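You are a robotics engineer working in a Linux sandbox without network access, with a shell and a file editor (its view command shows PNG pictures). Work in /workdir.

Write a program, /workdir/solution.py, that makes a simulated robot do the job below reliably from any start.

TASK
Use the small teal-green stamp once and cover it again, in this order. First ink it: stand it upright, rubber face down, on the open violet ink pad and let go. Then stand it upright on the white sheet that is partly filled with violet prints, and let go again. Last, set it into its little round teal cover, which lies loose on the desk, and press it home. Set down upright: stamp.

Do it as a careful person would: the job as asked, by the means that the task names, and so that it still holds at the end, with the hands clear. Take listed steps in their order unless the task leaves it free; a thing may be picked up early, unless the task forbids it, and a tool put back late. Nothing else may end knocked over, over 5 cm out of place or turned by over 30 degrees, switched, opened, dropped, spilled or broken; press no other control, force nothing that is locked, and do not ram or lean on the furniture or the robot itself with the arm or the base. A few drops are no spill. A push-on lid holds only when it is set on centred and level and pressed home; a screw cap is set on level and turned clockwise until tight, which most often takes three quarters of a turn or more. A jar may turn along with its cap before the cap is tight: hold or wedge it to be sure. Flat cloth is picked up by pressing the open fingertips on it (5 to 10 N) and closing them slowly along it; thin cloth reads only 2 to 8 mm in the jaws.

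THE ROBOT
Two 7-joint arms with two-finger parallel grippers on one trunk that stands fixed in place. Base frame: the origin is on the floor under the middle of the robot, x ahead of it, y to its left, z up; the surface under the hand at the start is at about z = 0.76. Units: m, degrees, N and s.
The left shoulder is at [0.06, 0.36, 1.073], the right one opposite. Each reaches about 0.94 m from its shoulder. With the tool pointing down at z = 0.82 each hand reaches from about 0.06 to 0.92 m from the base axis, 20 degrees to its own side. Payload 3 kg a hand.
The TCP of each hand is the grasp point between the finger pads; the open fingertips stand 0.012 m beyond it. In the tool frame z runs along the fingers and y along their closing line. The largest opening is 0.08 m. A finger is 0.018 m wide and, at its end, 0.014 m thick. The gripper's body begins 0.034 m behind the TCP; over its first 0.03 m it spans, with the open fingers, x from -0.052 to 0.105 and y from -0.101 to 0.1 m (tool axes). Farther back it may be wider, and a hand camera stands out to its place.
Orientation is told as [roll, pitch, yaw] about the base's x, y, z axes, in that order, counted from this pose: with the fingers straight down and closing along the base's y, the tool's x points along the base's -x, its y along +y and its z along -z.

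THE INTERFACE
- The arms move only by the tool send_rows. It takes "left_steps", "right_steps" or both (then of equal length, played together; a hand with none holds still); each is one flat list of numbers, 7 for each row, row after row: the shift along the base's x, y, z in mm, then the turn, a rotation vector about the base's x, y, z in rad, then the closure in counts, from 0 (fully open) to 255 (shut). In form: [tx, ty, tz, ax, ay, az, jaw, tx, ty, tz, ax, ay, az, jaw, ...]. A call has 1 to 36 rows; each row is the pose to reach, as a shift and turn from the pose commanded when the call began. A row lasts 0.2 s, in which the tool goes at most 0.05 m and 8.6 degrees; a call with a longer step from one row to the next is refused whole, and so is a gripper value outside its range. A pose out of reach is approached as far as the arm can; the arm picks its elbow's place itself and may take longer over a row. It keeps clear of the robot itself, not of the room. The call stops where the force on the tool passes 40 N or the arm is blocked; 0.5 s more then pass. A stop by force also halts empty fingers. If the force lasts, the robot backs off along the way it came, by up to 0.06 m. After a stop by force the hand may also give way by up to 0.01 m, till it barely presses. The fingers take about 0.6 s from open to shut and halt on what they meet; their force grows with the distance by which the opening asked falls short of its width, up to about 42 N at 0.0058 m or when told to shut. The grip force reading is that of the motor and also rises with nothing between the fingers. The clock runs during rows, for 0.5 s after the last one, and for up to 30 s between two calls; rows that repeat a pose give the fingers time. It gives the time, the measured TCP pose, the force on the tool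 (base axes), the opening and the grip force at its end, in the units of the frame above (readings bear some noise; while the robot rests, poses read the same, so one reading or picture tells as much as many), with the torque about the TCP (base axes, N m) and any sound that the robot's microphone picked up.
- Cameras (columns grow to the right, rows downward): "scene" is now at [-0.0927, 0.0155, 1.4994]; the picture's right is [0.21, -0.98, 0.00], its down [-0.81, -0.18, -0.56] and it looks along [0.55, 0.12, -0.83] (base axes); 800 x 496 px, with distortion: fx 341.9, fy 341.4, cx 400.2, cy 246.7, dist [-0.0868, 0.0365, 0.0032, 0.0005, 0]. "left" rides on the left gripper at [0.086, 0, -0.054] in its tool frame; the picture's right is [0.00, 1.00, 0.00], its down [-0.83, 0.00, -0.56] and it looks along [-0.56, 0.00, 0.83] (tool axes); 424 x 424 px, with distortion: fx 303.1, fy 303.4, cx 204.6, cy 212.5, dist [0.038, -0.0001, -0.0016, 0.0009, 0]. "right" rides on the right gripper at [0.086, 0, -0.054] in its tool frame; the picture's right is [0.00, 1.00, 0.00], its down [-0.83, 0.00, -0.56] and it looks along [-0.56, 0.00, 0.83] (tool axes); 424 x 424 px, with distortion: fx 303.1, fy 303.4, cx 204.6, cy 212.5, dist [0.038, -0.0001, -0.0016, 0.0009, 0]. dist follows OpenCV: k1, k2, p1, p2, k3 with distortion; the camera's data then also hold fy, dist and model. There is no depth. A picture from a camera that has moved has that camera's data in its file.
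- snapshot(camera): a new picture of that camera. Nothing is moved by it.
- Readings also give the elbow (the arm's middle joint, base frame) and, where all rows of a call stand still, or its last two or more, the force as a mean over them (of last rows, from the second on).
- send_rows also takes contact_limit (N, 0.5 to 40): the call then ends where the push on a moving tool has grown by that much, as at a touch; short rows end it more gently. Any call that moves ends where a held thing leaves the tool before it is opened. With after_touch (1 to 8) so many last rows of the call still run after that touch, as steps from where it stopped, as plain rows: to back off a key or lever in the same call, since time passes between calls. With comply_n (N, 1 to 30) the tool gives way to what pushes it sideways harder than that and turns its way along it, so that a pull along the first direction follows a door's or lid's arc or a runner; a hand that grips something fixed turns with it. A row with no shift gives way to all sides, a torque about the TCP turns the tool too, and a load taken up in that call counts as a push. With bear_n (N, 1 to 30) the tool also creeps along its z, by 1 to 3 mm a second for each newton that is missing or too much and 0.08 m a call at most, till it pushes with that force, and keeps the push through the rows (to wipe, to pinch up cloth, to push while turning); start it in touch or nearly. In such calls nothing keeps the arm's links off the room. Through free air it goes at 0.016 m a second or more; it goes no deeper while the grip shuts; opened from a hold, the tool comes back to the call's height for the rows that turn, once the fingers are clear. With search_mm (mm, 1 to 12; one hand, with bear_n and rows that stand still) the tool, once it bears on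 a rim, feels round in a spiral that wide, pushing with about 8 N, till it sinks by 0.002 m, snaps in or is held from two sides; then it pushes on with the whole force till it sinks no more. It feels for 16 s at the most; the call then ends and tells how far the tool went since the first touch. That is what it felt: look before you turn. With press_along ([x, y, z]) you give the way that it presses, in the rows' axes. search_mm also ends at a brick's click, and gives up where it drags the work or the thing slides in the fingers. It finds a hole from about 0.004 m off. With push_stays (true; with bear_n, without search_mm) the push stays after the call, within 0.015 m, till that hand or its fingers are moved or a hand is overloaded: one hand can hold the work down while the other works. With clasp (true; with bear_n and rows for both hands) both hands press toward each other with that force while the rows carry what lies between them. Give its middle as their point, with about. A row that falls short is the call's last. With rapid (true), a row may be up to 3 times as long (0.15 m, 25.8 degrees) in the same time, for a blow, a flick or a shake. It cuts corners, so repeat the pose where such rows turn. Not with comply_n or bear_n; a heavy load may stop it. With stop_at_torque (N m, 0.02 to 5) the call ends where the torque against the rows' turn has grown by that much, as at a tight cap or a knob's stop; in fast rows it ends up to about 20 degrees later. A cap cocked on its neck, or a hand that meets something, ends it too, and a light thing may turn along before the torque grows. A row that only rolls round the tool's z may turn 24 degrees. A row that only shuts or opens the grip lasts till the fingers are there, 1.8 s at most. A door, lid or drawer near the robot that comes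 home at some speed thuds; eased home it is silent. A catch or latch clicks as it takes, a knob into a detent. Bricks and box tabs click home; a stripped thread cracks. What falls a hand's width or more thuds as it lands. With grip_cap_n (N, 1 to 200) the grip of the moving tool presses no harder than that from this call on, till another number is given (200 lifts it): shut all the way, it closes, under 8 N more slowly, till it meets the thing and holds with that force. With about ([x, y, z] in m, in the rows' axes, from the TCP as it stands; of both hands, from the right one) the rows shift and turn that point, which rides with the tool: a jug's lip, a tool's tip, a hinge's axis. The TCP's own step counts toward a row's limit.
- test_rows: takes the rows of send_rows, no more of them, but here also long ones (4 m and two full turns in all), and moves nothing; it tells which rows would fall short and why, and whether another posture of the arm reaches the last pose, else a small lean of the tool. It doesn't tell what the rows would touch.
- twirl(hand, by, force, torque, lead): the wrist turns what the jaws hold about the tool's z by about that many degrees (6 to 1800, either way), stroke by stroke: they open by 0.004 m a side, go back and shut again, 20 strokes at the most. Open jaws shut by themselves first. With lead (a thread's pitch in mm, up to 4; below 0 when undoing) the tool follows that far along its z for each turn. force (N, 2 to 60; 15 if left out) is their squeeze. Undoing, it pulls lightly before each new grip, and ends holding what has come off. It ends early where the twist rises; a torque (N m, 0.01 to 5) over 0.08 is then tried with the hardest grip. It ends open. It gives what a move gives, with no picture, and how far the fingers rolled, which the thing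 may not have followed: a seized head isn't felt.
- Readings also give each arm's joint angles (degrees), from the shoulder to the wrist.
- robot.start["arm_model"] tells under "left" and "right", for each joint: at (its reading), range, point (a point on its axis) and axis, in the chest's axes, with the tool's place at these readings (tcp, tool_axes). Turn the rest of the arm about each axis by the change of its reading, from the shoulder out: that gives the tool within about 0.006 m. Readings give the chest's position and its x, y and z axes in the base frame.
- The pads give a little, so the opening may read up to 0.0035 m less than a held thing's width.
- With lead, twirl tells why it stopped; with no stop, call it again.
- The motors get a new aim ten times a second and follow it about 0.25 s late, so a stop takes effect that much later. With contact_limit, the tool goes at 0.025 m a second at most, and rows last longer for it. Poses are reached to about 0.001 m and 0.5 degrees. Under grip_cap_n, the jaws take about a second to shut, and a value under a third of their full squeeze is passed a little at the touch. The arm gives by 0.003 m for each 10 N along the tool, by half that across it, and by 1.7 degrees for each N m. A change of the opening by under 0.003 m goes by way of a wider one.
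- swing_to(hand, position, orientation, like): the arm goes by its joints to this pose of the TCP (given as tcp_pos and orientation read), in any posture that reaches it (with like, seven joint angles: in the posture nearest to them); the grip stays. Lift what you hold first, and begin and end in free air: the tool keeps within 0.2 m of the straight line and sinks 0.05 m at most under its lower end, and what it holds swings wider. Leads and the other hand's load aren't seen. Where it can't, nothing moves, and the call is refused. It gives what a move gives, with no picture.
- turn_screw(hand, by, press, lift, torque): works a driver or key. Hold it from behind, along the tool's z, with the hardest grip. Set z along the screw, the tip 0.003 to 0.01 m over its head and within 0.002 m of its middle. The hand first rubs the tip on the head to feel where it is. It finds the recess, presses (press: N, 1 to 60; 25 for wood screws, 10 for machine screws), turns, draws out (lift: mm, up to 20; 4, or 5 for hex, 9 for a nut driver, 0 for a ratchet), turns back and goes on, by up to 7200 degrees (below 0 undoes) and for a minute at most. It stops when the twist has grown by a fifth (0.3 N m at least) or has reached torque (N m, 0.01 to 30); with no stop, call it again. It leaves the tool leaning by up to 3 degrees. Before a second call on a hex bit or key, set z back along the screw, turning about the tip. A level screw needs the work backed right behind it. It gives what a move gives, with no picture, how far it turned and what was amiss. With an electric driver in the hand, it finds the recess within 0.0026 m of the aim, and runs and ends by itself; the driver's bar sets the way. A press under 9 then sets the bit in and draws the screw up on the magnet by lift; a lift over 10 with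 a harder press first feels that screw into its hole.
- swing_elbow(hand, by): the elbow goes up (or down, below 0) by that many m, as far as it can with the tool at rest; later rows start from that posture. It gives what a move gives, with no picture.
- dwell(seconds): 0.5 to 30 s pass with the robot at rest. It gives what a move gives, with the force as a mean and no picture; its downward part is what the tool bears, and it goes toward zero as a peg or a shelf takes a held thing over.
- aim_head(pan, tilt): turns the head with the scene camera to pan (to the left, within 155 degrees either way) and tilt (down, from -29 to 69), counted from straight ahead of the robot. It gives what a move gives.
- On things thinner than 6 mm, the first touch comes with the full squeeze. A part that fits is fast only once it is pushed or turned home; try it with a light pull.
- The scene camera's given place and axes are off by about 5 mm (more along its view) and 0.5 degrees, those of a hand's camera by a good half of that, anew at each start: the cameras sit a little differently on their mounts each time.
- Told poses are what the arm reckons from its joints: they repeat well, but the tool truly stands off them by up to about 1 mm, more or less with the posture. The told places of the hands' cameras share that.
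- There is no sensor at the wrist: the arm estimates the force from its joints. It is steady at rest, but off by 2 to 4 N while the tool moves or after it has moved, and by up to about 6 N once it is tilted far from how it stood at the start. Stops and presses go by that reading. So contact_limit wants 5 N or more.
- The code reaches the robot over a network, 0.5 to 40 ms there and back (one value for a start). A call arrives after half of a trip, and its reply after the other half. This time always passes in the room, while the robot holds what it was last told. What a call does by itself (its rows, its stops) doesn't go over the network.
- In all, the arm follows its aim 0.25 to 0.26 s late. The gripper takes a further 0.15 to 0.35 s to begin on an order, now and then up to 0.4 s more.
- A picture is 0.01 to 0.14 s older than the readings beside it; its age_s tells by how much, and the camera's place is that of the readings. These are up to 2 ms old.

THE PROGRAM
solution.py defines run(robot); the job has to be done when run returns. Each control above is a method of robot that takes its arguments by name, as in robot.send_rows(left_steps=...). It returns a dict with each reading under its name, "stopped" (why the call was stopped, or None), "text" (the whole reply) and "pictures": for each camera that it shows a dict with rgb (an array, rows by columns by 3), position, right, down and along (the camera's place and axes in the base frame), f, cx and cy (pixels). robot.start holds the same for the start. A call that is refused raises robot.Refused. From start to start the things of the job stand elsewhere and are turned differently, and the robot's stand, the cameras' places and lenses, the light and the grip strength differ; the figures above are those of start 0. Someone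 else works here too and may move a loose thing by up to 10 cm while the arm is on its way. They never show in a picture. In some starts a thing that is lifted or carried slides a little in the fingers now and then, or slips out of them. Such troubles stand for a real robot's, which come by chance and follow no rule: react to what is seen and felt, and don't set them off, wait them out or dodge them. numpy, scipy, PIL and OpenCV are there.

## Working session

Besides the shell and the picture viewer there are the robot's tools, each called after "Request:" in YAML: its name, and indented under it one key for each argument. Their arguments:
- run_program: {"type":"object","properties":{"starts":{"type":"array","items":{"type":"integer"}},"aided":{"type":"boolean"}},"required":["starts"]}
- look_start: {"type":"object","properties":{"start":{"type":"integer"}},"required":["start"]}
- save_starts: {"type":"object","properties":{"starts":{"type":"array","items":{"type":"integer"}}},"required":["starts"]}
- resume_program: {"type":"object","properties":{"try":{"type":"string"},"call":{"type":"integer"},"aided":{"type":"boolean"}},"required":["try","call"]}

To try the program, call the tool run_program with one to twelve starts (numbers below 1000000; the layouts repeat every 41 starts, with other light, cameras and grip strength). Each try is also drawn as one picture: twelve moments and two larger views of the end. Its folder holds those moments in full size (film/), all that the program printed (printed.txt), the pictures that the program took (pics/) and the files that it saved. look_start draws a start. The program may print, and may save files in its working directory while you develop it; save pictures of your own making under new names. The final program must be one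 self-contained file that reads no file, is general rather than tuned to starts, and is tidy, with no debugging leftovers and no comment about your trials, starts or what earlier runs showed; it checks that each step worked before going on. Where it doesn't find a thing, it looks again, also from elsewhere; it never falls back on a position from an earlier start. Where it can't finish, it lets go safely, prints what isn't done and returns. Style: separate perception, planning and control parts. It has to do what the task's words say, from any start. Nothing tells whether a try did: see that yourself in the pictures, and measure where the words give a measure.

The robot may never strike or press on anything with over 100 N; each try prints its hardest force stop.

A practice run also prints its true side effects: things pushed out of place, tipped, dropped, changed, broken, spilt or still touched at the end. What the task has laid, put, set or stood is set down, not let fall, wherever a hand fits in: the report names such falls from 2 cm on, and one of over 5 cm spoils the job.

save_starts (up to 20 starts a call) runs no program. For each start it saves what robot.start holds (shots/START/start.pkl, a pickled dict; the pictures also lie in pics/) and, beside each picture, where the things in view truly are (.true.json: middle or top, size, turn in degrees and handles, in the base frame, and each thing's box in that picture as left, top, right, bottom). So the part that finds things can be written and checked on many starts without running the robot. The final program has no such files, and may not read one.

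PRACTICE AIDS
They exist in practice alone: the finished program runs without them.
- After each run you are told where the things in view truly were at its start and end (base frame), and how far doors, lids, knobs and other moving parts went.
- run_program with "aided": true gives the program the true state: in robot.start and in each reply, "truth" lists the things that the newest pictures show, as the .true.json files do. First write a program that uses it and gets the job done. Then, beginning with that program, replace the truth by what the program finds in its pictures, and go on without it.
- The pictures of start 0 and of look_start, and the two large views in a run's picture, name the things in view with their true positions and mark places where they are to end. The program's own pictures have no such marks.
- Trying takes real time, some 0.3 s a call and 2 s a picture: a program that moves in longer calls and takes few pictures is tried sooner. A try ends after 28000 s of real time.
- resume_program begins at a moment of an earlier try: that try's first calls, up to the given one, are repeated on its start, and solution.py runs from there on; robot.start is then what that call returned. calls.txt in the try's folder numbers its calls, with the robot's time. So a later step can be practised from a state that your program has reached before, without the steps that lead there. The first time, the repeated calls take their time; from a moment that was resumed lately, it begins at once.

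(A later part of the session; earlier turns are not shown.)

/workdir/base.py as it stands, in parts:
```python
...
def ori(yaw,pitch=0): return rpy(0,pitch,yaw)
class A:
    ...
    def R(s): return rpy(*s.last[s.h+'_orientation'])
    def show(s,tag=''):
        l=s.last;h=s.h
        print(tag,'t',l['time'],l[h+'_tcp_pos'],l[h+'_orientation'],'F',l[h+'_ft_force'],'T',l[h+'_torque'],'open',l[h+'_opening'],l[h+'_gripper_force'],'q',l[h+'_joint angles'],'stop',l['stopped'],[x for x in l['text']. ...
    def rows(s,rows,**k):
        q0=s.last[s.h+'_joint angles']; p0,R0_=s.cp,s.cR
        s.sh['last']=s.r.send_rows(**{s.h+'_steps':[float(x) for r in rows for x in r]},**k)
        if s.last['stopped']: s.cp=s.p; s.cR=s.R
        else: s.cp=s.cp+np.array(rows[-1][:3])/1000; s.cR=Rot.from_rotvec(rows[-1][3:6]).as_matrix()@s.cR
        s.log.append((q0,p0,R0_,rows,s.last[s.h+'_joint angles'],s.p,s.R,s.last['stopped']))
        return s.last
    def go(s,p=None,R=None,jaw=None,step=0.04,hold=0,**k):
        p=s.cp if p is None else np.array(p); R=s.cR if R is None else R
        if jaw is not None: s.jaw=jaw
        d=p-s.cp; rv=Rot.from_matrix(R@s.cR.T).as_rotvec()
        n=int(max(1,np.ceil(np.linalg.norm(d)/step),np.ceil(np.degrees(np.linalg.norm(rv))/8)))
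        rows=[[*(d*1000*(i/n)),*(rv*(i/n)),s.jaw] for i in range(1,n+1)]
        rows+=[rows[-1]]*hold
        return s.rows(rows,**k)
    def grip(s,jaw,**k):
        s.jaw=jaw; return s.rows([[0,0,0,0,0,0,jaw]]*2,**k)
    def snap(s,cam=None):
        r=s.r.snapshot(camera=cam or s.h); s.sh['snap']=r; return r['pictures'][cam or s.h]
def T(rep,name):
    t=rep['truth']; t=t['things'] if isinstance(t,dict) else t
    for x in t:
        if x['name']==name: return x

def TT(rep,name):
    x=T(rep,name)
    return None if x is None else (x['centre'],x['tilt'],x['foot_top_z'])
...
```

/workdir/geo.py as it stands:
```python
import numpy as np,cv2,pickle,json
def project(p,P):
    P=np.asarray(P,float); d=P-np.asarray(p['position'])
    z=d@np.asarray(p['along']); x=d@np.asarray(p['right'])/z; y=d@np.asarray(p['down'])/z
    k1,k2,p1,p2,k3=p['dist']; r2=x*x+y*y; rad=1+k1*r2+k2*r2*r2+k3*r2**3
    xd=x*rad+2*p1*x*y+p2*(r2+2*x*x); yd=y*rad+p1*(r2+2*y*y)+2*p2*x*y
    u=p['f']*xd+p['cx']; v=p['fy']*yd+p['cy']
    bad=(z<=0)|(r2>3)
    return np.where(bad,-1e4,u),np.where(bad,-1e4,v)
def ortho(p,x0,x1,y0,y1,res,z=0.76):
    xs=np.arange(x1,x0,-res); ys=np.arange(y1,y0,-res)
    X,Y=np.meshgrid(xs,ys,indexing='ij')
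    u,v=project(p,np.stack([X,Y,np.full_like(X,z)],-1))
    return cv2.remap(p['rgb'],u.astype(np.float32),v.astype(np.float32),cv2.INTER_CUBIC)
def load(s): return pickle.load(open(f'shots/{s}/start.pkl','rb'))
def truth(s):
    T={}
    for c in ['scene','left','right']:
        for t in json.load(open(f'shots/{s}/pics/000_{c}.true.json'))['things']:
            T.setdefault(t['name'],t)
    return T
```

```bash
cd /workdir; sed -i "s/'q',l\[h+'_joint angles'\],'stop',l\['stopped'\]/'stop',(l['stopped'] or '')[:60]/" base.py; sed -i "s/'left joints','right joints'/'left joints','right joints','stopped'/" base.py; cat > e1.py <<'E'
def run(robot):
    sh={'last':robot.start}; L=A(robot,'left',sh); Rr=A(robot,'right',sh)
    st=np.array(T(robot.start,S)['centre']); cv=np.array(T(robot.start,C)['centre'])
    Rr.go([0.45,-0.4,1.05])
    L.go([st[0],st[1],0.9],ori(0))
    for i in range(2):
        L.go([st[0],st[1],0.85],ori(0)); L.snap()
        st=np.array(T(sh['snap'],S)['centre'])
    L.go([st[0],st[1],0.82],ori(0),jaw=130)
    L.go([st[0],st[1],0.79],ori(0),step=0.01); L.show('down')
    L.grip(255,grip_cap_n=20); L.show('grip'); L.snap()
    L.go([st[0],st[1],0.815],ori(0),step=0.01); L.show('lift'); L.snap(); print(TT(sh['last'],S))
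    for off in [(2,0),(0,3),(-3,0),(3,-2.5),(0,-5),(6,0)]:
        cv=np.array(T(sh['last'],C)['centre'])
        x=cv[:2]+np.array(off)/1000
        L.go([x[0],x[1],0.815],step=0.02); 
        L.go([x[0],x[1],0.80],step=0.01); L.snap(); print('OFF',off,TT(sh['snap'],S),TT(sh['snap'],C))
        z=L.cp[2]-(T(sh['snap'],S)['centre'][2]-0.782)+0.0003
        L.go([x[0],x[1],z],step=0.0007,contact_limit=6,hold=2); L.show('down'); print(TT(sh['last'],S),TT(sh['last'],C)); L.snap()
        L.go([x[0],x[1],0.815],step=0.01); L.snap(); print('after',TT(sh['snap'],S),TT(sh['snap'],C))
    pad=np.array(T(robot.start,'violet ink pad')['centre'])
    L.go([pad[0],pad[1],0.815],step=0.02); L.snap(); print(TT(sh['snap'],S))
    L.go([pad[0],pad[1],0.79],step=0.001,contact_limit=6,hold=2); L.show('pad'); print(TT(sh['last'],S))
    L.rows([[0,0,0,0,0,0,255]]*5,bear_n=8); L.show('bear'); print(TT(sh['last'],S)); L.snap()
    L.rows([[0,0,0,0,0,0,255]]*5,bear_n=15); L.show('bear'); print(TT(sh['last'],S))
    L.grip(130); L.show('open'); print(TT(sh['last'],S))
    L.go(L.p+[0,0,0.05]); L.snap(); print(TT(sh['snap'],S))
E
cat base.py e1.py > solution.py
```

```text
(no output)
```

Request:
run_program:
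  starts: [1]
  aided: true

```text
start 1: the program ran to its end; ended at 50 s after 63 calls; force stops 0; side effects: teal cover was pushed out of place; picture: runs/007_start1/film.png
truly, at the start (base frame, m): teal smile stamp middle [0.63, 0.169, 0.78], turned 133.0 degrees; violet ink pad middle [0.599, 0.003, 0.766], turned -92.0 degrees; half stamped sheet middle [0.673, -0.191, 0.76], its own corners [[0.513, -0.105, 0.76], [0.539, -0.314, 0.76], [0.834, -0.277, 0.76], [0.808, -0.069, 0.761]], 100% lying open; cover of the teal stamp middle [0.685, 0.094, 0.763], turned 5.0 degrees; lid of the violet ink pad middle [0.75, 0.2, 0.766], turned -90.0 degrees; pink wink stamp middle [0.688, -0.065, 0.782], turned -50.0 degrees; cover of the pink stamp middle [0.688, -0.065, 0.763], turned -50.0 degrees; cream heart stamp middle [0.721, -0.059, 0.782], turned -100.0 degrees
truly, at the end (base frame, m): teal smile stamp middle [0.6, 0.003, 0.794], turned 131.0 degrees; violet ink pad middle [0.599, 0.003, 0.766], turned -92.0 degrees; half stamped sheet middle [0.673, -0.191, 0.76], its own corners [[0.513, -0.105, 0.76], [0.539, -0.314, 0.76], [0.834, -0.277, 0.76], [0.808, -0.069, 0.761]], 100% lying open; cover of the teal stamp middle [0.6, 0.003, 0.775], turned 5.0 degrees; pink wink stamp middle [0.688, -0.065, 0.782], turned -50.0 degrees; cover of the pink stamp middle [0.688, -0.065, 0.763], turned -50.0 degrees; cream heart stamp middle [0.721, -0.059, 0.782], turned -100.0 degrees; cover of the cream stamp middle [0.721, -0.059, 0.763], turned -100.0 degrees; lid of the violet ink pad middle [0.75, 0.2, 0.766], turned -90.0 degrees
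er ([0.687, 0.097, 0.8], 1, [0.78, 0.82]) ([0.687, 0.095, 0.763], 0, [0.76, 0.766])
OFF (-3, 0) ([0.684, 0.095, 0.786], 1, [0.766, 0.806]) ([0.688, 0.094, 0.763], 1, [0.76, 0.766])
down t 24.5 [0.6843, 0.094, 0.7994] [0.1, 0.1, 0.0] F [-0.5, -0.5, 0.8] T [0.09, 0.06, -0.05] open 0.0176 20.5 stop stopped in row 6 (left hand): the force on the tool changed  []
([0.684, 0.094, 0.786], 1, [0.765, 0.806]) ([0.688, 0.094, 0.763], 2, [0.76, 0.766])
after ([0.683, 0.096, 0.8], 1, [0.78, 0.82]) ([0.687, 0.095, 0.763], 0, [0.76, 0.766])
OFF (3, -2.5) ([0.69, 0.093, 0.786], 1, [0.766, 0.806]) ([0.687, 0.095, 0.763], 2, [0.76, 0.767])
down t 29.2 [0.6893, 0.0932, 0.7958] [0.1, 0.1, 0.0] F [0.1, -0.3, 0.3] T [0.1, -0.12, -0.02] open 0.0176 20.0 stop  ['heard: snap']
([0.689, 0.094, 0.782], 1, [0.762, 0.802]) ([0.689, 0.094, 0.763], 1, [0.76, 0.767])
after ([0.689, 0.093, 0.8], 1, [0.78, 0.82]) ([0.689, 0.094, 0.781], 1, [0.778, 0.784])
OFF (0, -5) ([0.689, 0.09, 0.785], 1, [0.765, 0.805]) ([0.689, 0.09, 0.766], 1, [0.763, 0.77])
down t 33.5 [0.6885, 0.0897, 0.7968] [0.1, 0.1, 0.0] F [0.6, 1.1, 0.2] T [-0.12, 0.08, -0.13] open 0.0176 20.9 stop  []
([0.689, 0.09, 0.783], 1, [0.763, 0.803]) ([0.689, 0.09, 0.764], 1, [0.761, 0.768])
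after ([0.688, 0.09, 0.801], 1, [0.78, 0.821]) ([0.688, 0.09, 0.782], 1, [0.778, 0.785])
OFF (6, 0) ([0.694, 0.091, 0.786], 1, [0.766, 0.806]) ([0.694, 0.091, 0.767], 1, [0.764, 0.77])
down t 38.1 [0.6936, 0.0909, 0.796] [0.1, 0.1, 0.0] F [0.5, -1.2, 1.1] T [0.25, 0.1, -0.07] open 0.0176 20.5 stop  []
([0.694, 0.091, 0.782], 1, [0.762, 0.802]) ([0.694, 0.091, 0.763], 1, [0.76, 0.766])
after ([0.693, 0.091, 0.8], 1, [0.78, 0.82]) ([0.693, 0.091, 0.781], 1, [0.778, 0.784])
([0.599, 0.004, 0.8], 1, [0.78, 0.82])
pad t 43.7 [0.599, 0.0033, 0.808] [0.1, 0.1, 0.0] F [0.6, -0.7, 0.7] T [0.11, 0.11, -0.19] open 0.0176 20.1 stop stopped in row 11 (left hand): the force on the tool changed []
([0.599, 0.003, 0.794], 1, [0.774, 0.814])
bear t 45.2 [0.599, 0.003, 0.8075] [-0.1, -0.1, 0.0] F [-0.2, 0.0, 9.0] T [-0.15, 0.11, -0.09] open 0.0176 20.4 stop  []
([0.599, 0.003, 0.794], 1, [0.774, 0.814])
bear t 46.7 [0.6, 0.0026, 0.8074] [-0.1, -0.2, 0.0] F [-0.2, 0.1, 14.5] T [0.0, 0.12, -0.08] open 0.0174 20.1 stop  []
([0.6, 0.003, 0.794], 1, [0.773, 0.814])
open t 48.6 [0.5999, 0.0026, 0.8069] [-0.1, -0.2, 0.0] F [-0.7, -0.1, -1.3] T [-0.08, 0.0, -0.16] open 0.0396 0.0 stop  []
([0.6, 0.003, 0.794], 0, [0.774, 0.814])
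([0.6, 0.003, 0.794], 0, [0.774, 0.814])
```

```bash
cd /workdir; cut -c1-170 runs/007_start1/printed.txt | head -13; python3 - <<'E'
from geo import *
import json
sh={'left':np.array([.06,.36]),'right':np.array([.06,-.36])}
for s in range(41):
    T=truth(s); st=np.array(T['teal smile stamp']['centre'][:2]); cv=np.array(T['cover of the teal stamp']['centre'][:2]); pad=np.array(T['violet ink pad']['centre'][:2]); c=np.array(T['half stamped sheet']['centre'][:2])
    wall=c[1]+0.591
    d=lambda p:'%.3f/%.3f'%tuple(np.linalg.norm(p-v) for v in sh.values())
    if max(np.linalg.norm(p-sh['left']) for p in (st,cv,pad))>0.78 or max(st[1],cv[1],pad[1])>wall-0.15: print(s,'st',d(st),'cv',d(cv),'pad',d(pad),'wall',np.round([wall-st[1],wall-cv[1],wall-pad[1]],3),'window',round(c[0]+0.377-cv[0],3))
E
```

```text
down t 7.4 [0.6301, 0.1693, 0.7898] [0.1, 0.2, 0.0] F [0.4, 0.8, 1.2] T [-0.19, -0.02, -0.04] open 0.0389 0.1 stop  []
grip t 9.3 [0.63, 0.1694, 0.7898] [0.1, 0.2, 0.0] F [-0.1, 0.4, 1.4] T [-0.09, -0.09, -0.08] open 0.0187 20.2 stop  []
lift t 10.4 [0.6298, 0.1695, 0.8149] [0.1, 0.2, 0.0] F [1.0, 1.2, -1.4] T [-0.11, 0.17, -0.23] open 0.0187 20.3 stop  []
([0.63, 0.17, 0.805], 1, [0.785, 0.825])
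OFF (2, 0) ([0.687, 0.094, 0.786], 1, [0.766, 0.806]) ([0.685, 0.094, 0.763], 0, [0.76, 0.766])
down t 15.7 [0.6867, 0.094, 0.7969] [0.1, 0.1, 0.0] F [0.8, 0.8, 0.3] T [-0.1, 0.11, -0.05] open 0.0176 20.3 stop  []
([0.687, 0.094, 0.783], 1, [0.763, 0.803]) ([0.687, 0.094, 0.763], 0, [0.76, 0.766])
after ([0.686, 0.094, 0.801], 1, [0.781, 0.821]) ([0.687, 0.094, 0.763], 0, [0.76, 0.766])
OFF (0, 3) ([0.687, 0.097, 0.787], 1, [0.766, 0.807]) ([0.687, 0.094, 0.763], 0, [0.76, 0.766])
down t 20.2 [0.6871, 0.0974, 0.7996] [0.1, 0.1, 0.0] F [-0.2, -0.4, 1.4] T [0.05, 0.01, -0.19] open 0.0176 20.5 stop stopped in row 7 (left hand): the force on the tool c
([0.687, 0.097, 0.786], 1, [0.765, 0.806]) ([0.687, 0.094, 0.763], 2, [0.76, 0.767])
after ([0.687, 0.097, 0.8], 1, [0.78, 0.82]) ([0.687, 0.095, 0.763], 0, [0.76, 0.766])
OFF (-3, 0) ([0.684, 0.095, 0.786], 1, [0.766, 0.806]) ([0.688, 0.094, 0.763], 1, [0.76, 0.766])
0 st 0.788/0.854 cv 0.607/0.628 pad 0.491/0.653 wall [0.325 0.382 0.271] window 0.439
2 st 0.467/0.802 cv 0.759/1.045 pad 0.489/0.642 wall [0.205 0.142 0.38 ] window 0.181
4 st 0.630/0.873 cv 0.879/0.963 pad 0.771/0.888 wall [0.196 0.343 0.315] window 0.198
5 st 0.590/0.847 cv 0.861/1.098 pad 0.603/0.744 wall [0.243 0.178 0.368] window 0.18
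7 st 0.457/0.822 cv 0.787/0.800 pad 0.455/0.703 wall [0.126 0.436 0.251] window 0.233
9 st 0.686/0.844 cv 0.863/0.968 pad 0.627/0.690 wall [0.282 0.316 0.392] window 0.207
10 st 0.778/0.854 cv 0.852/0.911 pad 0.706/0.754 wall [0.314 0.328 0.351] window 0.138
11 st 0.553/0.888 cv 0.832/0.860 pad 0.622/0.633 wall [0.065 0.367 0.391] window 0.225
13 st 0.495/0.826 cv 0.845/0.965 pad 0.573/0.615 wall [0.147 0.3   0.415] window 0.121
14 st 0.604/0.885 cv 0.840/1.013 pad 0.531/0.702 wall [0.16  0.228 0.304] window 0.161
15 st 0.785/0.975 cv 0.597/0.665 pad 0.476/0.761 wall [0.268 0.44  0.255] window 0.474
16 st 0.784/0.906 cv 0.874/0.813 pad 0.515/0.827 wall [0.307 0.521 0.159] window 0.18
17 st 0.532/0.872 cv 0.562/0.752 pad 0.460/0.700 wall [0.118 0.277 0.257] window 0.41
18 st 0.698/0.980 cv 0.844/0.909 pad 0.523/0.768 wall [0.121 0.372 0.231] window 0.144
19 st 0.681/0.895 cv 0.838/1.012 pad 0.547/0.855 wall [0.266 0.276 0.2  ] window 0.163
21 st 0.558/0.884 cv 0.800/0.888 pad 0.583/0.834 wall [0.123 0.347 0.203] window 0.232
23 st 0.684/0.894 cv 0.829/0.967 pad 0.568/0.664 wall [0.27  0.328 0.418] window 0.183
26 st 0.589/0.788 cv 0.965/0.860 pad 0.604/0.667 wall [0.259 0.583 0.394] window 0.16
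27 st 0.523/0.931 cv 0.638/0.852 pad 0.517/0.709 wall [0.088 0.279 0.336] window 0.367
28 st 0.775/0.935 cv 0.889/1.070 pad 0.696/0.768 wall [0.259 0.204 0.376] window 0.158
31 st 0.656/0.768 cv 0.842/0.917 pad 0.580/0.632 wall [0.289 0.309 0.356] window 0.192
32 st 0.594/0.907 cv 0.640/0.800 pad 0.743/0.855 wall [0.124 0.29  0.326] window 0.432
33 st 0.843/0.927 cv 0.839/0.795 pad 0.723/0.783 wall [0.297 0.45  0.338] window 0.258
34 st 0.655/0.792 cv 0.883/1.008 pad 0.510/0.766 wall [0.312 0.285 0.223] window 0.129
35 st 0.594/0.925 cv 0.661/0.888 pad 0.610/0.725 wall [0.101 0.206 0.343] window 0.389
36 st 0.545/0.863 cv 0.693/0.861 pad 0.670/0.727 wall [0.139 0.269 0.395] window 0.37
37 st 0.490/0.813 cv 0.561/0.781 pad 0.781/0.850 wall [0.158 0.245 0.372] window 0.451
```

```bash
mkdir -p /workdir/src; cd /workdir; cat > src/00_head.py <<'E'
"""Ink the teal stamp, print it on the sheet and press it into its cover.

The file has four parts: perception (pictures to places), planning (places to
arm paths), control (paths to robot calls) and the job that strings them together.
Lengths are in metres and angles in degrees, in the robot's base frame.
"""
from dataclasses import dataclass, replace

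import cv2
import numpy as np
from scipy import ndimage
from scipy.optimize import least_squares
from scipy.spatial.transform import Rotation

# ----------------------------------------------------------------------------
# What is known beforehand: the desk's height and the shapes of the things
# ----------------------------------------------------------------------------
DESK_Z = 0.76
UP = np.array([0.0, 0.0, 1.0])

# Bodies of revolution, as (height over the foot, radius).
STAMP_PROFILE = np.array([
    (0.0, 9.6), (2.0, 10.2), (4.0, 11.6), (6.0, 12.6), (8.0, 12.7), (10.0, 12.2),
    (13.0, 11.0), (16.0, 10.0), (20.0, 9.2), (26.0, 8.4), (33.0, 7.7), (40.0, 7.1)]) / 1000
COVER_PROFILE = np.array([(0.0, 12.8), (3.0, 13.0), (6.0, 13.0)]) / 1000
STAMP_HEIGHT = 0.040
COVER_FLOOR = 0.002
COVER_RIM = 0.006
PAD_SIZE = (0.095, 0.064)
PAD_HEIGHT = 0.012
SHEET_SIZE = (0.297, 0.210)


class Trouble(Exception):
    """A step cannot go on in the way that it was begun."""


def unit(v):
    return v / np.linalg.norm(v, axis=-1, keepdims=True)


def heading(degrees):
    """Level unit vectors that point the given way."""
    a = np.radians(degrees)
    return np.stack([np.cos(a), np.sin(a), np.zeros_like(a)], -1)


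def bearing(v):
    return np.degrees(np.arctan2(v[..., 1], v[..., 0]))


E
cat > src/10_view.py <<'E'
# ----------------------------------------------------------------------------
# Perception: cameras
# ----------------------------------------------------------------------------
# Told place and axes (columns: right, down, along) of a hand's camera in its tool frame.
CAMERA_IN_TOOL = np.array([0.086, 0.0, -0.054])
E
python3 - <<'E'
import pickle,numpy as np
from scipy.spatial.transform import Rotation as Rot
for s in [0,1,2,3,4,5,41,42]:
    d=pickle.load(open(f'/workdir/shots/{s}/start.pkl','rb'))
    for h in ['left','right']:
        p=d['pictures'][h]; R=np.array(d['arm_model'][h]['tool_axes']).T
        R2=Rot.from_euler('xyz',d[h+'_orientation'],degrees=True).as_matrix()@np.diag([-1,1,-1])
        A=np.c_[p['right'],p['down'],p['along']]
        print(s,h,np.round(R.T@(p['position']-d[h+'_tcp_pos']),4),np.round(R.T@A[:,2],4),np.round(R.T@A[:,0],4),p['f'],p['cx'],p['cy'],p['dist'][:2],p['age_s'],p['rgb'].shape)
E
```

```text
0 left [ 0.0863 -0.0011 -0.0547] [-5.638e-01 -3.000e-04  8.259e-01] [-4.e-04  1.e+00  1.e-04] 303.1 204.6 212.5 [ 0.038  -0.0001] 0.038 (424, 424, 3)
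0 right [ 0.086   0.0001 -0.0549] [-5.638e-01 -3.000e-04  8.259e-01] [-5.e-04  1.e+00  1.e-04] 303.1 204.6 212.5 [ 0.038  -0.0001] 0.028 (424, 424, 3)
1 left [ 0.0872  0.0006 -0.0545] [-5.613e-01 -4.000e-04  8.276e-01] [-2.e-04  1.e+00  4.e-04] 303.1 204.6 212.5 [ 0.038  -0.0001] 0.089 (424, 424, 3)
1 right [ 0.0865  0.     -0.0548] [-5.613e-01 -5.000e-04  8.277e-01] [1.e-04 1.e+00 6.e-04] 303.1 204.6 212.5 [ 0.038  -0.0001] 0.104 (424, 424, 3)
2 left [ 0.0874  0.0001 -0.0544] [-5.628e-01  5.000e-04  8.266e-01] [8.e-04 1.e+00 0.e+00] 303.1 204.6 212.5 [ 0.038  -0.0001] 0.042 (424, 424, 3)
2 right [ 0.0863 -0.0004 -0.0547] [-5.629e-01  6.000e-04  8.265e-01] [ 9.e-04  1.e+00 -0.e+00] 303.1 204.6 212.5 [ 0.038  -0.0001] 0.036 (424, 424, 3)
3 left [ 0.0865 -0.0005 -0.0541] [-5.601e-01 -6.000e-04  8.284e-01] [-6.e-04  1.e+00  3.e-04] 303.1 204.6 212.5 [ 0.038  -0.0001] 0.116 (424, 424, 3)
3 right [ 0.0864 -0.0005 -0.0544] [-5.601e-01 -7.000e-04  8.285e-01] [-5.e-04  1.e+00  5.e-04] 303.1 204.6 212.5 [ 0.038  -0.0001] 0.114 (424, 424, 3)
4 left [ 0.0867 -0.0006 -0.0545] [-5.631e-01 -5.000e-04  8.263e-01] [-1.1e-03  1.0e+00 -2.0e-04] 303.1 204.6 212.5 [ 0.038  -0.0001] 0.093 (424, 424, 3)
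4 right [ 0.086  -0.0001 -0.0543] [-5.629e-01 -4.000e-04  8.265e-01] [-1.e-03  1.e+00 -2.e-04] 303.1 204.6 212.5 [ 0.038  -0.0001] 0.119 (424, 424, 3)
5 left [ 0.0863 -0.001  -0.0546] [-0.5611  0.0013  0.8277] [-1.0e-04  1.0e+00 -1.6e-03] 303.1 204.6 212.5 [ 0.038  -0.0001] 0.116 (424, 424, 3)
5 right [ 0.0863 -0.0002 -0.0545] [-0.5611  0.0015  0.8277] [ 2.0e-04  1.0e+00 -1.6e-03] 303.1 204.6 212.5 [ 0.038  -0.0001] 0.103 (424, 424, 3)
41 left [ 0.0858  0.0002 -0.0546] [-5.628e-01  8.000e-04  8.266e-01] [ 5.e-04  1.e+00 -6.e-04] 303.1 204.6 212.5 [ 0.038  -0.0001] 0.021 (424, 424, 3)
41 right [ 0.0861  0.0001 -0.0543] [-5.628e-01  8.000e-04  8.266e-01] [ 4.e-04  1.e+00 -6.e-04] 303.1 204.6 212.5 [ 0.038  -0.0001] 0.035 (424, 424, 3)
42 left [ 0.0854 -0.0007 -0.0545] [-0.562  -0.001   0.8271] [-2.4e-03  1.0e+00 -4.0e-04] 303.1 204.6 212.5 [ 0.038  -0.0001] 0.122 (424, 424, 3)
42 right [ 0.0862 -0.0001 -0.0545] [-0.562  -0.0009  0.8272] [-2.2e-03  1.0e+00 -5.0e-04] 303.1 204.6 212.5 [ 0.038  -0.0001] 0.099 (424, 424, 3)
```

```bash
cd /workdir; ls src; cat > e1.py <<'E'
def run(robot):
    sh={'last':robot.start}; L=A(robot,'left',sh); Rr=A(robot,'right',sh)
    def chk(tag):
        p=L.snap(); R=L.R
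        print(tag,L.p,np.round((L.p-L.cp)*1000,1),np.round(R.T@(p['position']-L.p)*1000,1),np.round(R.T@p['along'],4),np.round(R.T@p['right'],4),p['age_s'])
    chk('start')
    Rr.go([0.4,-0.5,1.1])
    for p,y,pi in [([0.6,0.1,1.0],0,0),([0.6,-0.1,0.9],0,0),([0.6,-0.1,0.9],-45,0),([0.6,-0.1,0.9],45,0),([0.6,-0.1,0.84],45,0),([0.6,-0.1,0.84],-45,0),([0.6,0.0,1.15],-20,20),([0.75,0.15,0.85],-100,0),([0.85,0.15,0.85],-195,35)]:
        L.go(p,ori(y,pi)); chk('%d %d'%(y,pi))
        robot.dwell(seconds=0.5); chk('   again')
    r=robot.aim_head(pan=10,tilt=40); print(r.keys(), r['text'][-200:])
E
cat base.py e1.py > solution.py
```

```text
00_head.py
10_view.py
```

Request:
run_program:
  starts: [2]
  aided: true

```text
start 2: the program ran to its end; ended at 36 s after 39 calls; force stops 0; side effects: none; picture: runs/008_start2/film.png
truly, at the start (base frame, m): teal smile stamp middle [0.522, 0.295, 0.78], turned 97.0 degrees; violet ink pad middle [0.486, 0.12, 0.766], turned 89.0 degrees; half stamped sheet middle [0.623, -0.091, 0.76], its own corners [[0.463, -0.005, 0.76], [0.489, -0.214, 0.76], [0.784, -0.177, 0.76], [0.758, 0.031, 0.761]], 100% lying open; cover of the teal stamp middle [0.819, 0.358, 0.763], turned 111.0 degrees; pink wink stamp middle [0.638, 0.035, 0.782], turned -50.0 degrees; lid of the violet ink pad middle [0.7, 0.3, 0.766], turned -90.0 degrees; cover of the pink stamp middle [0.638, 0.035, 0.763], turned -50.0 degrees; cream heart stamp middle [0.671, 0.041, 0.782], turned -100.0 degrees
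truly, at the end (base frame, m): teal smile stamp middle [0.522, 0.295, 0.78], turned 97.0 degrees; violet ink pad middle [0.486, 0.12, 0.766], turned 89.0 degrees; half stamped sheet middle [0.623, -0.091, 0.76], its own corners [[0.463, -0.005, 0.76], [0.489, -0.214, 0.76], [0.784, -0.177, 0.76], [0.758, 0.031, 0.761]], 100% lying open; cream heart stamp middle [0.671, 0.041, 0.782], turned -100.0 degrees; lid of the violet ink pad middle [0.7, 0.3, 0.766], turned -90.0 degrees; pink wink stamp middle [0.638, 0.035, 0.782], turned -50.0 degrees; lid of the red ink pad middle [0.54, -0.63, 0.77], turned -86.0 degrees; red ink pad middle [0.54, -0.628, 0.766], turned -86.0 degrees; lid of the green ink pad middle [0.535, -0.75, 0.77], turned -93.0 degrees; green ink pad middle [0.535, -0.748, 0.766], turned -93.0 degrees
6] [-0.5632 -0.0015  0.8263] [2.e-04 1.e+00 2.e-03] 0.022
-45 0 [ 0.6002 -0.1     0.9003] [0.2 0.  0.3] [ 87.1  -0.7 -54.6] [-0.5631  0.0014  0.8264] [ 8.0e-04  1.0e+00 -1.3e-03] 0.036
   again [ 0.6002 -0.1     0.9003] [0.2 0.  0.3] [ 87.1  -0.7 -54.6] [-0.5632  0.0012  0.8264] [ 4.0e-04  1.0e+00 -1.2e-03] 0.04
45 0 [ 0.5994 -0.1003  0.9008] [-0.6 -0.3  0.8] [ 86.9   0.8 -54.3] [-5.630e-01 -3.000e-04  8.265e-01] [-2.e-04  1.e+00  3.e-04] 0.046
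   again [ 0.5994 -0.1003  0.9008] [-0.6 -0.3  0.8] [ 86.7   1.1 -53.9] [-0.563  -0.002   0.8264] [-3.5e-03  1.0e+00  1.0e-04] 0.027
45 0 [ 0.6003 -0.1002  0.84  ] [ 0.3 -0.2  0. ] [ 87.5   0.5 -54.4] [-5.631e-01  7.000e-04  8.264e-01] [ 1.e-04  1.e+00 -6.e-04] 0.041
   again [ 0.6003 -0.1002  0.84  ] [ 0.3 -0.2  0. ] [ 87.6   0.8 -54.5] [-5.631e-01  2.000e-04  8.264e-01] [-1.e-04  1.e+00 -3.e-04] 0.045
-45 0 [ 0.6002 -0.1     0.8403] [0.2 0.  0.3] [ 86.8  -1.1 -54.6] [-0.5624  0.0009  0.8269] [0.0017 1.0001 0.    ] 0.027
   again [ 0.6002 -0.1     0.8403] [0.2 0.  0.3] [ 87.   -1.4 -54.5] [-0.5626  0.0028  0.8268] [5.1e-03 1.0e+00 1.0e-04] 0.021
-20 20 [ 6.0040e-01 -1.0000e-03  1.1494e+00] [ 0.4 -1.  -0.6] [ 86.8   0.1 -54. ] [-0.5617  0.0018  0.8273] [ 0.0014  1.     -0.0013] 0.036
   again [ 6.0040e-01 -1.0000e-03  1.1494e+00] [ 0.4 -1.  -0.6] [ 87.8   0.4 -54.5] [-0.5596  0.0026  0.8288] [ 0.0011  1.     -0.0025] 0.04
-100 0 [0.7501 0.1503 0.8498] [ 0.1  0.3 -0.2] [ 86.   -0.9 -54.7] [-5.631e-01 -2.000e-04  8.263e-01] [6.e-04 1.e+00 6.e-04] 0.045
   again [0.7501 0.1503 0.8498] [ 0.1  0.3 -0.2] [ 85.8  -1.2 -54.9] [-0.5631  0.0009  0.8264] [2.4e-03 1.0e+00 5.0e-04] 0.016
-195 35 [0.8496 0.15   0.8499] [-0.4  0.  -0.1] [ 85.7   0.3 -54.7] [-5.622e-01 -2.000e-04  8.271e-01] [7.e-04 1.e+00 6.e-04] 0.021
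   again [0.8496 0.15   0.8499] [-0.4  0.  -0.1] [ 85.9  -0.4 -54.9] [-0.5617  0.0015  0.8273] [0.0047 1.     0.0012] 0.025
dict_keys(['stopped', 'text', 'time', 'left_tcp_pos', 'left_orientation', 'left_ft_force', 'left_torque', 'left_opening', 'left_gripper_force', 'left_joint angles', 'left_elbow', 'right_tcp_pos', 'right_orientation', 'right_ft_force', 'right_torque', 'right_opening', 'right_gripper_force', 'right_joint angles', 'right_elbow', 'chest position', 'chest axes', 'head pan, tilt', 'truth', 'pictures']) , 145.9, -19.4, 70.3, -5.0]
right_elbow: [-0.071, -0.4302, 1.3641]
chest position: [-0.0001, 0.0001, 1.073]
chest axes: [[1.0, 0.0, 0.0], [0.0, 1.0, 0.0], [0.0, 0.0, 1.0]]
head pan, tilt: [10.0, 40.1]
```

```bash
cd /workdir; cat > e1.py <<'E'
def run(robot):
    sh={'last':robot.start}; L=A(robot,'left',sh); Rr=A(robot,'right',sh)
    def chk(tag,pic=False):
        s='%s t%.2f err %s ori %s'%(tag,sh['last']['time'],np.round((L.p-L.cp)*1000,1),np.round(np.degrees(Rot.from_matrix(L.R@L.cR.T).as_rotvec()),1))
        if pic:
            p=L.snap(); s+=' w %s'%np.round((p['position']-L.p-L.R@[0.0863,0,-0.0545])*1000,1)
        print(s)
    Rr.go([0.4,-0.5,1.1])
    for p,y,pi in [([0.6,0.1,0.9],0,0),([0.6,-0.1,0.85],-45,0),([0.85,0.15,0.85],-195,35)]:
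        L.go(p,ori(y,pi)); chk('go',True)
        for i in range(4):
            sh['last']=robot.dwell(seconds=0.5); chk('   dwell',i in(0,3))
        time.sleep(3); chk('   sleep',True)
        for i in range(2):
            L.rows([[0,0,0,0,0,0,0]]); chk('   still')
        L.go(L.cp-[0,0,0.02],step=0.005); chk('  down',True)
        L.go(L.cp-[0,0,0.005],step=0.001); chk('  slow')
        for i in range(2):
            L.rows([[1,0,0,0,0,0,0]]); chk('   x+1')
        L.go(L.cp+[0,0,0.03])
E
cat base.py e1.py > solution.py
```

```text
(no output)
```

Request:
run_program:
  starts: [2]
  aided: true

```text
start 2: the program ran to its end; ended at 56 s after 52 calls; force stops 0; side effects: none; picture: runs/009_start2/film.png
truly, at the start (base frame, m): teal smile stamp middle [0.522, 0.295, 0.78], turned 97.0 degrees; violet ink pad middle [0.486, 0.12, 0.766], turned 89.0 degrees; half stamped sheet middle [0.623, -0.091, 0.76], its own corners [[0.463, -0.005, 0.76], [0.489, -0.214, 0.76], [0.784, -0.177, 0.76], [0.758, 0.031, 0.761]], 100% lying open; cover of the teal stamp middle [0.819, 0.358, 0.763], turned 111.0 degrees; pink wink stamp middle [0.638, 0.035, 0.782], turned -50.0 degrees; lid of the violet ink pad middle [0.7, 0.3, 0.766], turned -90.0 degrees; cover of the pink stamp middle [0.638, 0.035, 0.763], turned -50.0 degrees; cream heart stamp middle [0.671, 0.041, 0.782], turned -100.0 degrees
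truly, at the end (base frame, m): teal smile stamp middle [0.522, 0.295, 0.78], turned 97.0 degrees; violet ink pad middle [0.486, 0.12, 0.766], turned 89.0 degrees; half stamped sheet middle [0.623, -0.091, 0.76], its own corners [[0.463, -0.005, 0.76], [0.489, -0.214, 0.76], [0.784, -0.177, 0.76], [0.758, 0.031, 0.761]], 100% lying open; cover of the teal stamp middle [0.819, 0.358, 0.763], turned 111.0 degrees; cream heart stamp middle [0.671, 0.041, 0.782], turned -100.0 degrees; lid of the violet ink pad middle [0.7, 0.3, 0.766], turned -90.0 degrees; pink wink stamp middle [0.638, 0.035, 0.782], turned -50.0 degrees; lid of the red ink pad middle [0.54, -0.63, 0.77], turned -86.0 degrees; red ink pad middle [0.54, -0.628, 0.766], turned -86.0 degrees; lid of the green ink pad middle [0.535, -0.75, 0.77], turned -93.0 degrees; green ink pad middle [0.535, -0.748, 0.766], turned -93.0 degrees
go t6.00 err [ 0.  -0.1 -0.6] ori [ 0.1  0.1 -0.1] w [-1.  -0.4  0.2]
   dwell t7.10 err [-0.4  0.2  0.2] ori [ 0.  0. -0.] w [-1.1 -0.3 -0. ]
   dwell t8.20 err [-0.4  0.2  0.2] ori [ 0.  0. -0.]
   dwell t9.20 err [-0.4  0.2  0.2] ori [ 0.  0. -0.]
   dwell t10.30 err [-0.4  0.2  0.2] ori [ 0.  0. -0.] w [-1.1 -0.3 -0. ]
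   sleep t10.30 err [-0.4  0.2  0.2] ori [ 0.  0. -0.] w [-1.  -0.3 -0. ]
   still t14.10 err [-0.4  0.2  0.2] ori [ 0.  0. -0.]
   still t14.80 err [-0.4  0.2  0.2] ori [ 0.  0. -0.]
  down t16.40 err [-0.4 -0.4 -0.3] ori [ 0.   0.  -0.1] w [-0.9  0.   0.1]
  slow t18.10 err [-0.3 -0.2  0.5] ori [ 0.   0.  -0.1]
   x+1 t18.90 err [-0.2 -0.1  0.3] ori [ 0.   0.  -0.1]
   x+1 t19.60 err [-0.3 -0.   0.3] ori [ 0.   0.  -0.1]
go t22.30 err [-0.3  0.   0.3] ori [ 0.1 -0.3 -0.2] w [-1.  -0.1 -0.6]
   dwell t23.30 err [-0.3  0.1 -0.1] ori [-0.  -0.3  0. ] w [-1.  -0.2  0. ]
   dwell t24.40 err [-0.3  0.1 -0.1] ori [-0.  -0.3  0. ]
   dwell t25.40 err [-0.3  0.1 -0.1] ori [-0.  -0.3  0. ]
   dwell t26.50 err [-0.3  0.1 -0.1] ori [-0.  -0.3  0. ] w [-1.  -0.2  0. ]
   sleep t26.50 err [-0.3  0.1 -0.1] ori [-0.  -0.3  0. ] w [-1.  -0.2  0. ]
   still t30.30 err [-0.2  0.1 -0.1] ori [-0.  -0.3  0. ]
   still t31.00 err [-0.3  0.1 -0.1] ori [-0.  -0.3  0. ]
  down t32.60 err [-0.1  0.1  0.1] ori [-0.  -0.3  0. ] w [-1.  -0.1  0.1]
  slow t34.30 err [-0.2 -0.2  0.1] ori [-0.  -0.3  0. ]
   x+1 t35.10 err [-0.3  0.3 -0.1] ori [-0.  -0.3  0. ]
   x+1 t35.80 err [-0.1  0.4 -0.2] ori [-0.  -0.3  0. ]
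go t41.20 err [-0.4  0.2  0.1] ori [-0.  -0.1 -0.1] w [-0.9  0.5 -0.1]
   dwell t42.20 err [-0.1 -0.2 -0.1] ori [-0.1 -0.1  0. ] w [-0.9 -0.1 -0. ]
   dwell t43.30 err [-0.1 -0.3  0. ] ori [-0.1 -0.1  0. ]
   dwell t44.30 err [-0.1 -0.3 -0.1] ori [-0.1 -0.1  0. ]
   dwell t45.40 err [-0.1 -0.2 -0.1] ori [-0.1 -0.1  0. ] w [-0.9 -0.2 -0. ]
   sleep t45.40 err [-0.1 -0.2 -0.1] ori [-0.1 -0.1  0. ] w [-0.9 -0.1 -0. ]
   still t49.20 err [-0.1 -0.2 -0.1] ori [-0.1 -0.1  0. ]
   still t49.90 err [-0.1 -0.3 -0.1] ori [-0.1 -0.1  0. ]
  down t51.50 err [0.2 0.2 0. ] ori [-0.1 -0.1  0. ] w [-0.9  0.2 -0. ]
  slow t53.30 err [0.  0.  0.1] ori [-0.2 -0.1 -0. ]
   x+1 t54.00 err [-0.1  0.2 -0.1] ori [-0.1 -0.1  0. ]
   x+1 t54.70 err [-0.2  0.5 -0.1] ori [-0.1 -0.1  0. ]
```

```bash
cd /workdir; cat > src/10_view.py <<'E'
# ----------------------------------------------------------------------------
# Perception: cameras
# ----------------------------------------------------------------------------
@dataclass(frozen=True)
class Patch:
    """A level grid of cells; rows run along x and columns along y."""
    x0: float
    y0: float
    rows: int
    cols: int
    cell: float

    @classmethod
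    def around(cls, centre, half, cell):
        n = int(round(half / cell))
        return cls(centre[0] - n * cell, centre[1] - n * cell, 2 * n + 1, 2 * n + 1, cell)

    @classmethod
    def covering(cls, points, cell):
        low, high = points[:, :2].min(0), points[:, :2].max(0)
        return cls(*low, *(np.ceil((high - low) / cell).astype(int) + 1), cell)

    def place(self, row, col, z=DESK_Z):
        row, col = np.asarray(row, float), np.asarray(col, float)
        return np.stack([self.x0 + row * self.cell, self.y0 + col * self.cell, np.full(row.shape, z)], -1)

    def places(self, z=DESK_Z):
        return self.place(*np.indices((self.rows, self.cols)), z)

    def index(self, points):
        return (points[..., 0] - self.x0) / self.cell, (points[..., 1] - self.y0) / self.cell


@dataclass(frozen=True)
class View:
    """A picture with its camera. The columns of axes are right, down and along."""
    rgb: np.ndarray
    position: np.ndarray
    axes: np.ndarray
    lens: np.ndarray
    dist: np.ndarray
    clear: np.ndarray           # False where the robot's own fingers are in the way

    @classmethod
    def of(cls, picture):
        rgb = np.asarray(picture["rgb"], np.float32)
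        axes = np.column_stack([picture[k] for k in ("right", "down", "along")])
        lens = np.array([[picture["f"], 0, picture["cx"]],
                         [0, picture.get("fy", picture["f"]), picture["cy"]], [0, 0, 1]])
        return cls(rgb, np.array(picture["position"], float), Rotation.from_matrix(axes).as_matrix(), lens,
                   np.array(picture.get("dist", np.zeros(5)), float), np.ones(rgb.shape[:2], bool))

    def project(self, points):
        """Pixels (column, row) of points; far outside the picture for those out of sight."""
        local = (np.asarray(points) - self.position) @ self.axes
        depth = np.maximum(local[..., 2], 1e-6)
        x, y = local[..., 0] / depth, local[..., 1] / depth
        r2 = x * x + y * y
        lost = r2 > 2.5
        x, y, r2 = (np.where(lost, 0.0, a) for a in (x, y, r2))
        k1, k2, p1, p2, k3 = self.dist
        radial = 1 + r2 * (k1 + r2 * (k2 + r2 * k3))
        u = self.lens[0, 0] * (x * radial + 2 * p1 * x * y + p2 * (r2 + 2 * x * x)) + self.lens[0, 2]
        v = self.lens[1, 1] * (y * radial + p1 * (r2 + 2 * y * y) + 2 * p2 * x * y) + self.lens[1, 2]
        return np.where(lost[..., None], -1e3, np.stack([u, v], -1))

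    def cast(self, pixels, z):
        """Where the rays through the pixels meet the level plane at height z."""
        pixels = np.asarray(pixels, float)
        flat = cv2.undistortPoints(pixels.reshape(-1, 1, 2), self.lens, self.dist).reshape(-1, 2)
        rays = np.column_stack([flat, np.ones(len(flat))]) @ self.axes.T
        points = self.position + rays * ((z - self.position[2]) / np.minimum(rays[:, 2:], -1e-3))
        return points.reshape(pixels.shape[:-1] + (3,))

    def sample(self, image, pixels):
        """Values of an image at an array of pixels, and whether each pixel shows the room."""
        u, v = (np.ascontiguousarray(pixels[..., k], np.float32) for k in (0, 1))
        values = cv2.remap(image, u, v, cv2.INTER_LINEAR, borderMode=cv2.BORDER_REPLICATE)
        return values, cv2.remap(self.clear.astype(np.float32), u, v, cv2.INTER_LINEAR) > 0.99

    def from_above(self, patch, z=DESK_Z):
        """The picture as a map of the level plane at height z, and which cells were seen."""
        return self.sample(self.rgb, self.project(patch.places(z)))

    def without(self, solids):
        """This view with the outlines of some convex solids (arrays of corners) blanked."""
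        clear = np.ones(self.rgb.shape[:2], np.uint8)
        for corners in solids:
            pixels = self.project(corners)
            pixels = pixels[pixels[:, 0] > -999]
            if len(pixels) > 2:
                cv2.fillConvexPoly(clear, cv2.convexHull(np.round(pixels).astype(np.int32)), 0)
        return replace(self, clear=clear.astype(bool))


def smooth(image, sigma):
    return cv2.GaussianBlur(image, (0, 0), sigma)


def disc(radius):
    r = max(1, int(round(radius)))
    return cv2.getStructuringElement(cv2.MORPH_ELLIPSE, (2 * r + 1, 2 * r + 1))


def opened(mask, radius):
    return cv2.morphologyEx(mask.astype(np.uint8), cv2.MORPH_OPEN, disc(radius)).astype(bool)


def closed(mask, radius):
    return cv2.morphologyEx(mask.astype(np.uint8), cv2.MORPH_CLOSE, disc(radius)).astype(bool)


def grown(mask, radius):
    return cv2.dilate(mask.astype(np.uint8), disc(radius)).astype(bool)


def largest_part(mask):
    labels, count = ndimage.label(mask)
    return labels == 1 + np.argmax(np.bincount(labels.ravel())[1:]) if count else mask


def shares(rgb):
    """Red, green and blue as shares of their sum; very dark pixels come out grey."""
    total = rgb.sum(-1, keepdims=True)
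    return np.moveaxis((rgb + 3) / (total + 9), -1, 0)


def detail(rgb, seen, fine, coarse):
    """Band-passed log brightness per colour, which changes little with exposure and glare."""
    log = np.log(rgb + 12) * seen[..., None]
    weight = seen.astype(np.float32)
    near, far = (smooth(log, s) / np.maximum(smooth(weight, s), 1e-3)[..., None] for s in (fine, coarse))
    return ((near - far) * seen[..., None]).astype(np.float32)


E
cat > src/20_desk.py <<'E'
# ----------------------------------------------------------------------------
# Perception: the desk, its walls and what stands tall on it
# ----------------------------------------------------------------------------
@dataclass(frozen=True)
class Desk:
    """The desk top in its own axes: ahead, toward the window, and left, toward the side wall."""
    turn: float
    near: float
    far: float
    wall: float

    def local(self, points):
        return points @ heading(self.turn), points @ heading(self.turn + 90.0)

    def place(self, ahead, left, z=DESK_Z):
        return ahead * heading(self.turn) + left * heading(self.turn + 90.0) + z * UP

    def room(self, points):
        """Distance from the side wall, which begins at the near edge, and from the window."""
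        ahead, left = self.local(points)
        before, beside = self.near - ahead, self.wall - left
        corner = np.hypot(np.maximum(before, 0), np.maximum(beside, 0)) + np.minimum(np.maximum(before, beside), 0)
        return np.minimum(corner, self.far - ahead)

    def holds(self, points, margin=0.0):
        ahead, left = self.local(points)
        return (ahead > self.near + margin) & (ahead < self.far - margin) & (left < self.wall - margin)

    def corners(self, width):
        return np.array([self.place(a, b) for a in (self.near, self.far) for b in (self.wall, self.wall - width)])


def wood_mask(rgb, seen):
    rgb = smooth(rgb, 0.8)
    red, green, blue = shares(rgb)
    brown = seen & (red - blue > 0.11) & (red - green > 0.015) & (green - blue > 0.03) & (rgb[..., 0] > 55)
    if brown.sum() < 200:
        return np.zeros_like(brown)
    return opened(brown & (rgb[..., 0] > 0.55 * np.median(rgb[..., 0][brown])), 1)


def find_desk(views, cell=0.004):
    """Fits the desk's three edges to the wood that the views show. Unseen wood only makes it smaller."""
    patch = Patch(-0.1, -0.8, int(1.4 / cell), int(2.0 / cell), cell)
    places = patch.places()
    wood, rim = np.zeros((2, patch.rows, patch.cols), bool)
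    for view in views:
        rgb, seen = view.from_above(patch)
        mask = wood_mask(rgb, seen)
        wood |= mask
        rim |= mask & grown(~mask, 1) & ~grown(~seen, 2)
    wood = opened(wood, 2)
    wood &= largest_part(closed(wood, 0.03 / cell))
    if wood.sum() * cell ** 2 < 0.05 or not (rim & wood).any():
        return None

    def straightness(turn):
        bins = np.arange(-2, 2, cell)
        counts = [ndimage.gaussian_filter1d(np.histogram(edge @ heading(turn + a), bins)[0].astype(float), 1.0)
                  for a in (0.0, 90.0)]
        return sum((c ** 2).sum() for c in counts)

    edge, top = places[rim & wood], places[wood]
    turn = max(np.arange(0, 90, 0.25), key=straightness)
    turn = max(turn + np.array([-180.0, -90.0, 0.0, 90.0]), key=lambda t: np.percentile(top @ heading(t), 2))
    ahead, left = top @ heading(turn), top @ heading(turn + 90.0)

    def bound(values):
        """The highest value that a strip a few centimetres long still reaches."""
        return np.sort(values)[-min(len(values), int(0.06 / cell))]

    wall = bound(left)
    working = left > wall - 0.6
    return Desk(float(turn), -bound(-ahead[working]), bound(ahead[working]), wall)


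E
cat > dev.py <<'E'
import glob,pickle,json,numpy as np,cv2
src=''.join(open(f).read() for f in sorted(glob.glob('/workdir/src/*.py')))
exec(compile(src,'sol','exec'))
from geo import load,truth
def true_desk(T):
    c=np.array(T['half stamped sheet']['own_corners']); turn=bearing(c[3]-c[0])-7.0
    m=c.mean(0); a=m@heading(turn); l=m@heading(turn+90)
    return turn,a-0.623+0.44,a-0.623+1.0,l+0.591
E
cat > t1.py <<'E'
from dev import *
import time
for s in range(60):
    d=load(s); t=time.time()
    k=find_desk([View.of(p) for p in d['pictures'].values()])
    e=np.array([k.turn,k.near,k.far,k.wall])-true_desk(truth(s))
    print(s,np.round(e*[1,1000,1000,1000],1),end=' | ' if s%3<2 else '\n')
print(time.time()-t)
E
python3 t1.py
```

```text
0 [-2.000e-01 -1.866e+02  5.200e+00 -5.359e+02] | 1 [-0.2  1.7 -8.2 -1.6] | 2 [   0.  -244.6 -328.6 -424.2]
3 [   0.6 -251.2   -8.2 -484.2] | 4 [  -1.2 -234.5    5.2 -506.6] | 5 [ 0.  -0.6 19.4 -4.3]
6 [ -90.5  -96.7 -206.   544.2] | 7 [-0.2  5.7  9.7  5.4] | 8 [ -0.2  -6.3 -14.4  12.3]
9 [ -0.2   1.7 -10.3  -6.7] | 10 [ 0.  -0.6 -0.6 11.8] | 11 [ 0.  -6.6 -6.6 -4.2]
12 [ -89.5 -179.5 -195.   531.6] | 13 [ 0.  -0.6 -8.6  1.8] | 14 [ -89.7  -80.5 -246.5  579.5]
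15 [-2.000e-01 -2.169e+02 -2.434e+02 -2.887e+02] | 16 [ 0.  -4.6 -0.6  1.8] | 17 [ 3.000e-01 -2.304e+02 -1.700e+00 -5.306e+02]
18 [ 0.  -0.6 -4.6 -2.2] | 19 [-0.2 -3.1 -6.7 -1.1] | 20 [  -2.  -189.4   21.  -683.3]
21 [   0.8 -224.5   -3.1 -543.1] | 22 [ -89.2 -183.7 -188.4  540.6] | 23 [-0.5  1.7 -6.4 13.2]
24 [   0.8 -245.1   -7.  -437.9] | 25 [-0.5  3.4 -0.1  5.3] | 26 [  0.5   2.6 -11.3 -11.1]
27 [  -0.5    8.1   11.8 -223. ] | 28 [  0.   -0.6 -16.6  -6.3] | 29 [  0.    1.4 -10.6  -6.2]
30 [ 0.5  3.8 -3.3  4.9] | 31 [ -90.2 -220.9 -252.9  655.1] | 32 [  0.3   1.   -7.2 -12.9]
33 [  0.    5.4 -18.6  -8.2] | 34 [  0.    1.4  -2.6 -10.2] | 35 [-0.5 -3.8  3.2  6.5]
36 [ 0.  -0.6 -0.6  1.7] | 37 [ -0.2 -30.2 -10.1   9.8] | 38 [  -1.7 -221.7   32.  -682.8]
39 [0.  1.4 1.4 1.8] | 40 [ 0.  -4.6 -8.6 -6.2] | 41 [ -87.2 -109.1 -156.1  568.5]
42 [ 0.   5.4 -6.6 -4.2] | 43 [ -90.2 -145.1 -205.   543. ] | 44 [   0.  -247.5    7.1 -484. ]
45 [  0.    3.4 -12.6   1.7] | 46 [   0.  -248.6 -268.6 -568.3] | 47 [   0.8 -234.5    2.8 -375.2]
48 [   0.  -240.6    7.4 -426.2] | 49 [ -90.5  -48.1 -208.9  539.8] | 50 [   0.8 -247.4    7.6 -548.8]
51 [ -0.2  -0.2 -22.2  -1.6] | 52 [  0.    5.4 -10.6  -4.2] | 53 [  0.    3.4 -12.6  -6.2]
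54 [   0.8 -226.   -11.9 -530.4] | 55 [ 0.8 -1.7 22.6 10.2] | 56 [-0.5 -6.6  5.2  1.3]
57 [ 3.000e-01 -1.866e+02  1.290e+01 -5.523e+02] | 58 [ 0.  -0.6 11.4  5.8] | 59 [ 5.000e-01 -2.126e+02  8.300e+00 -5.462e+02]
0.08478832244873047
```

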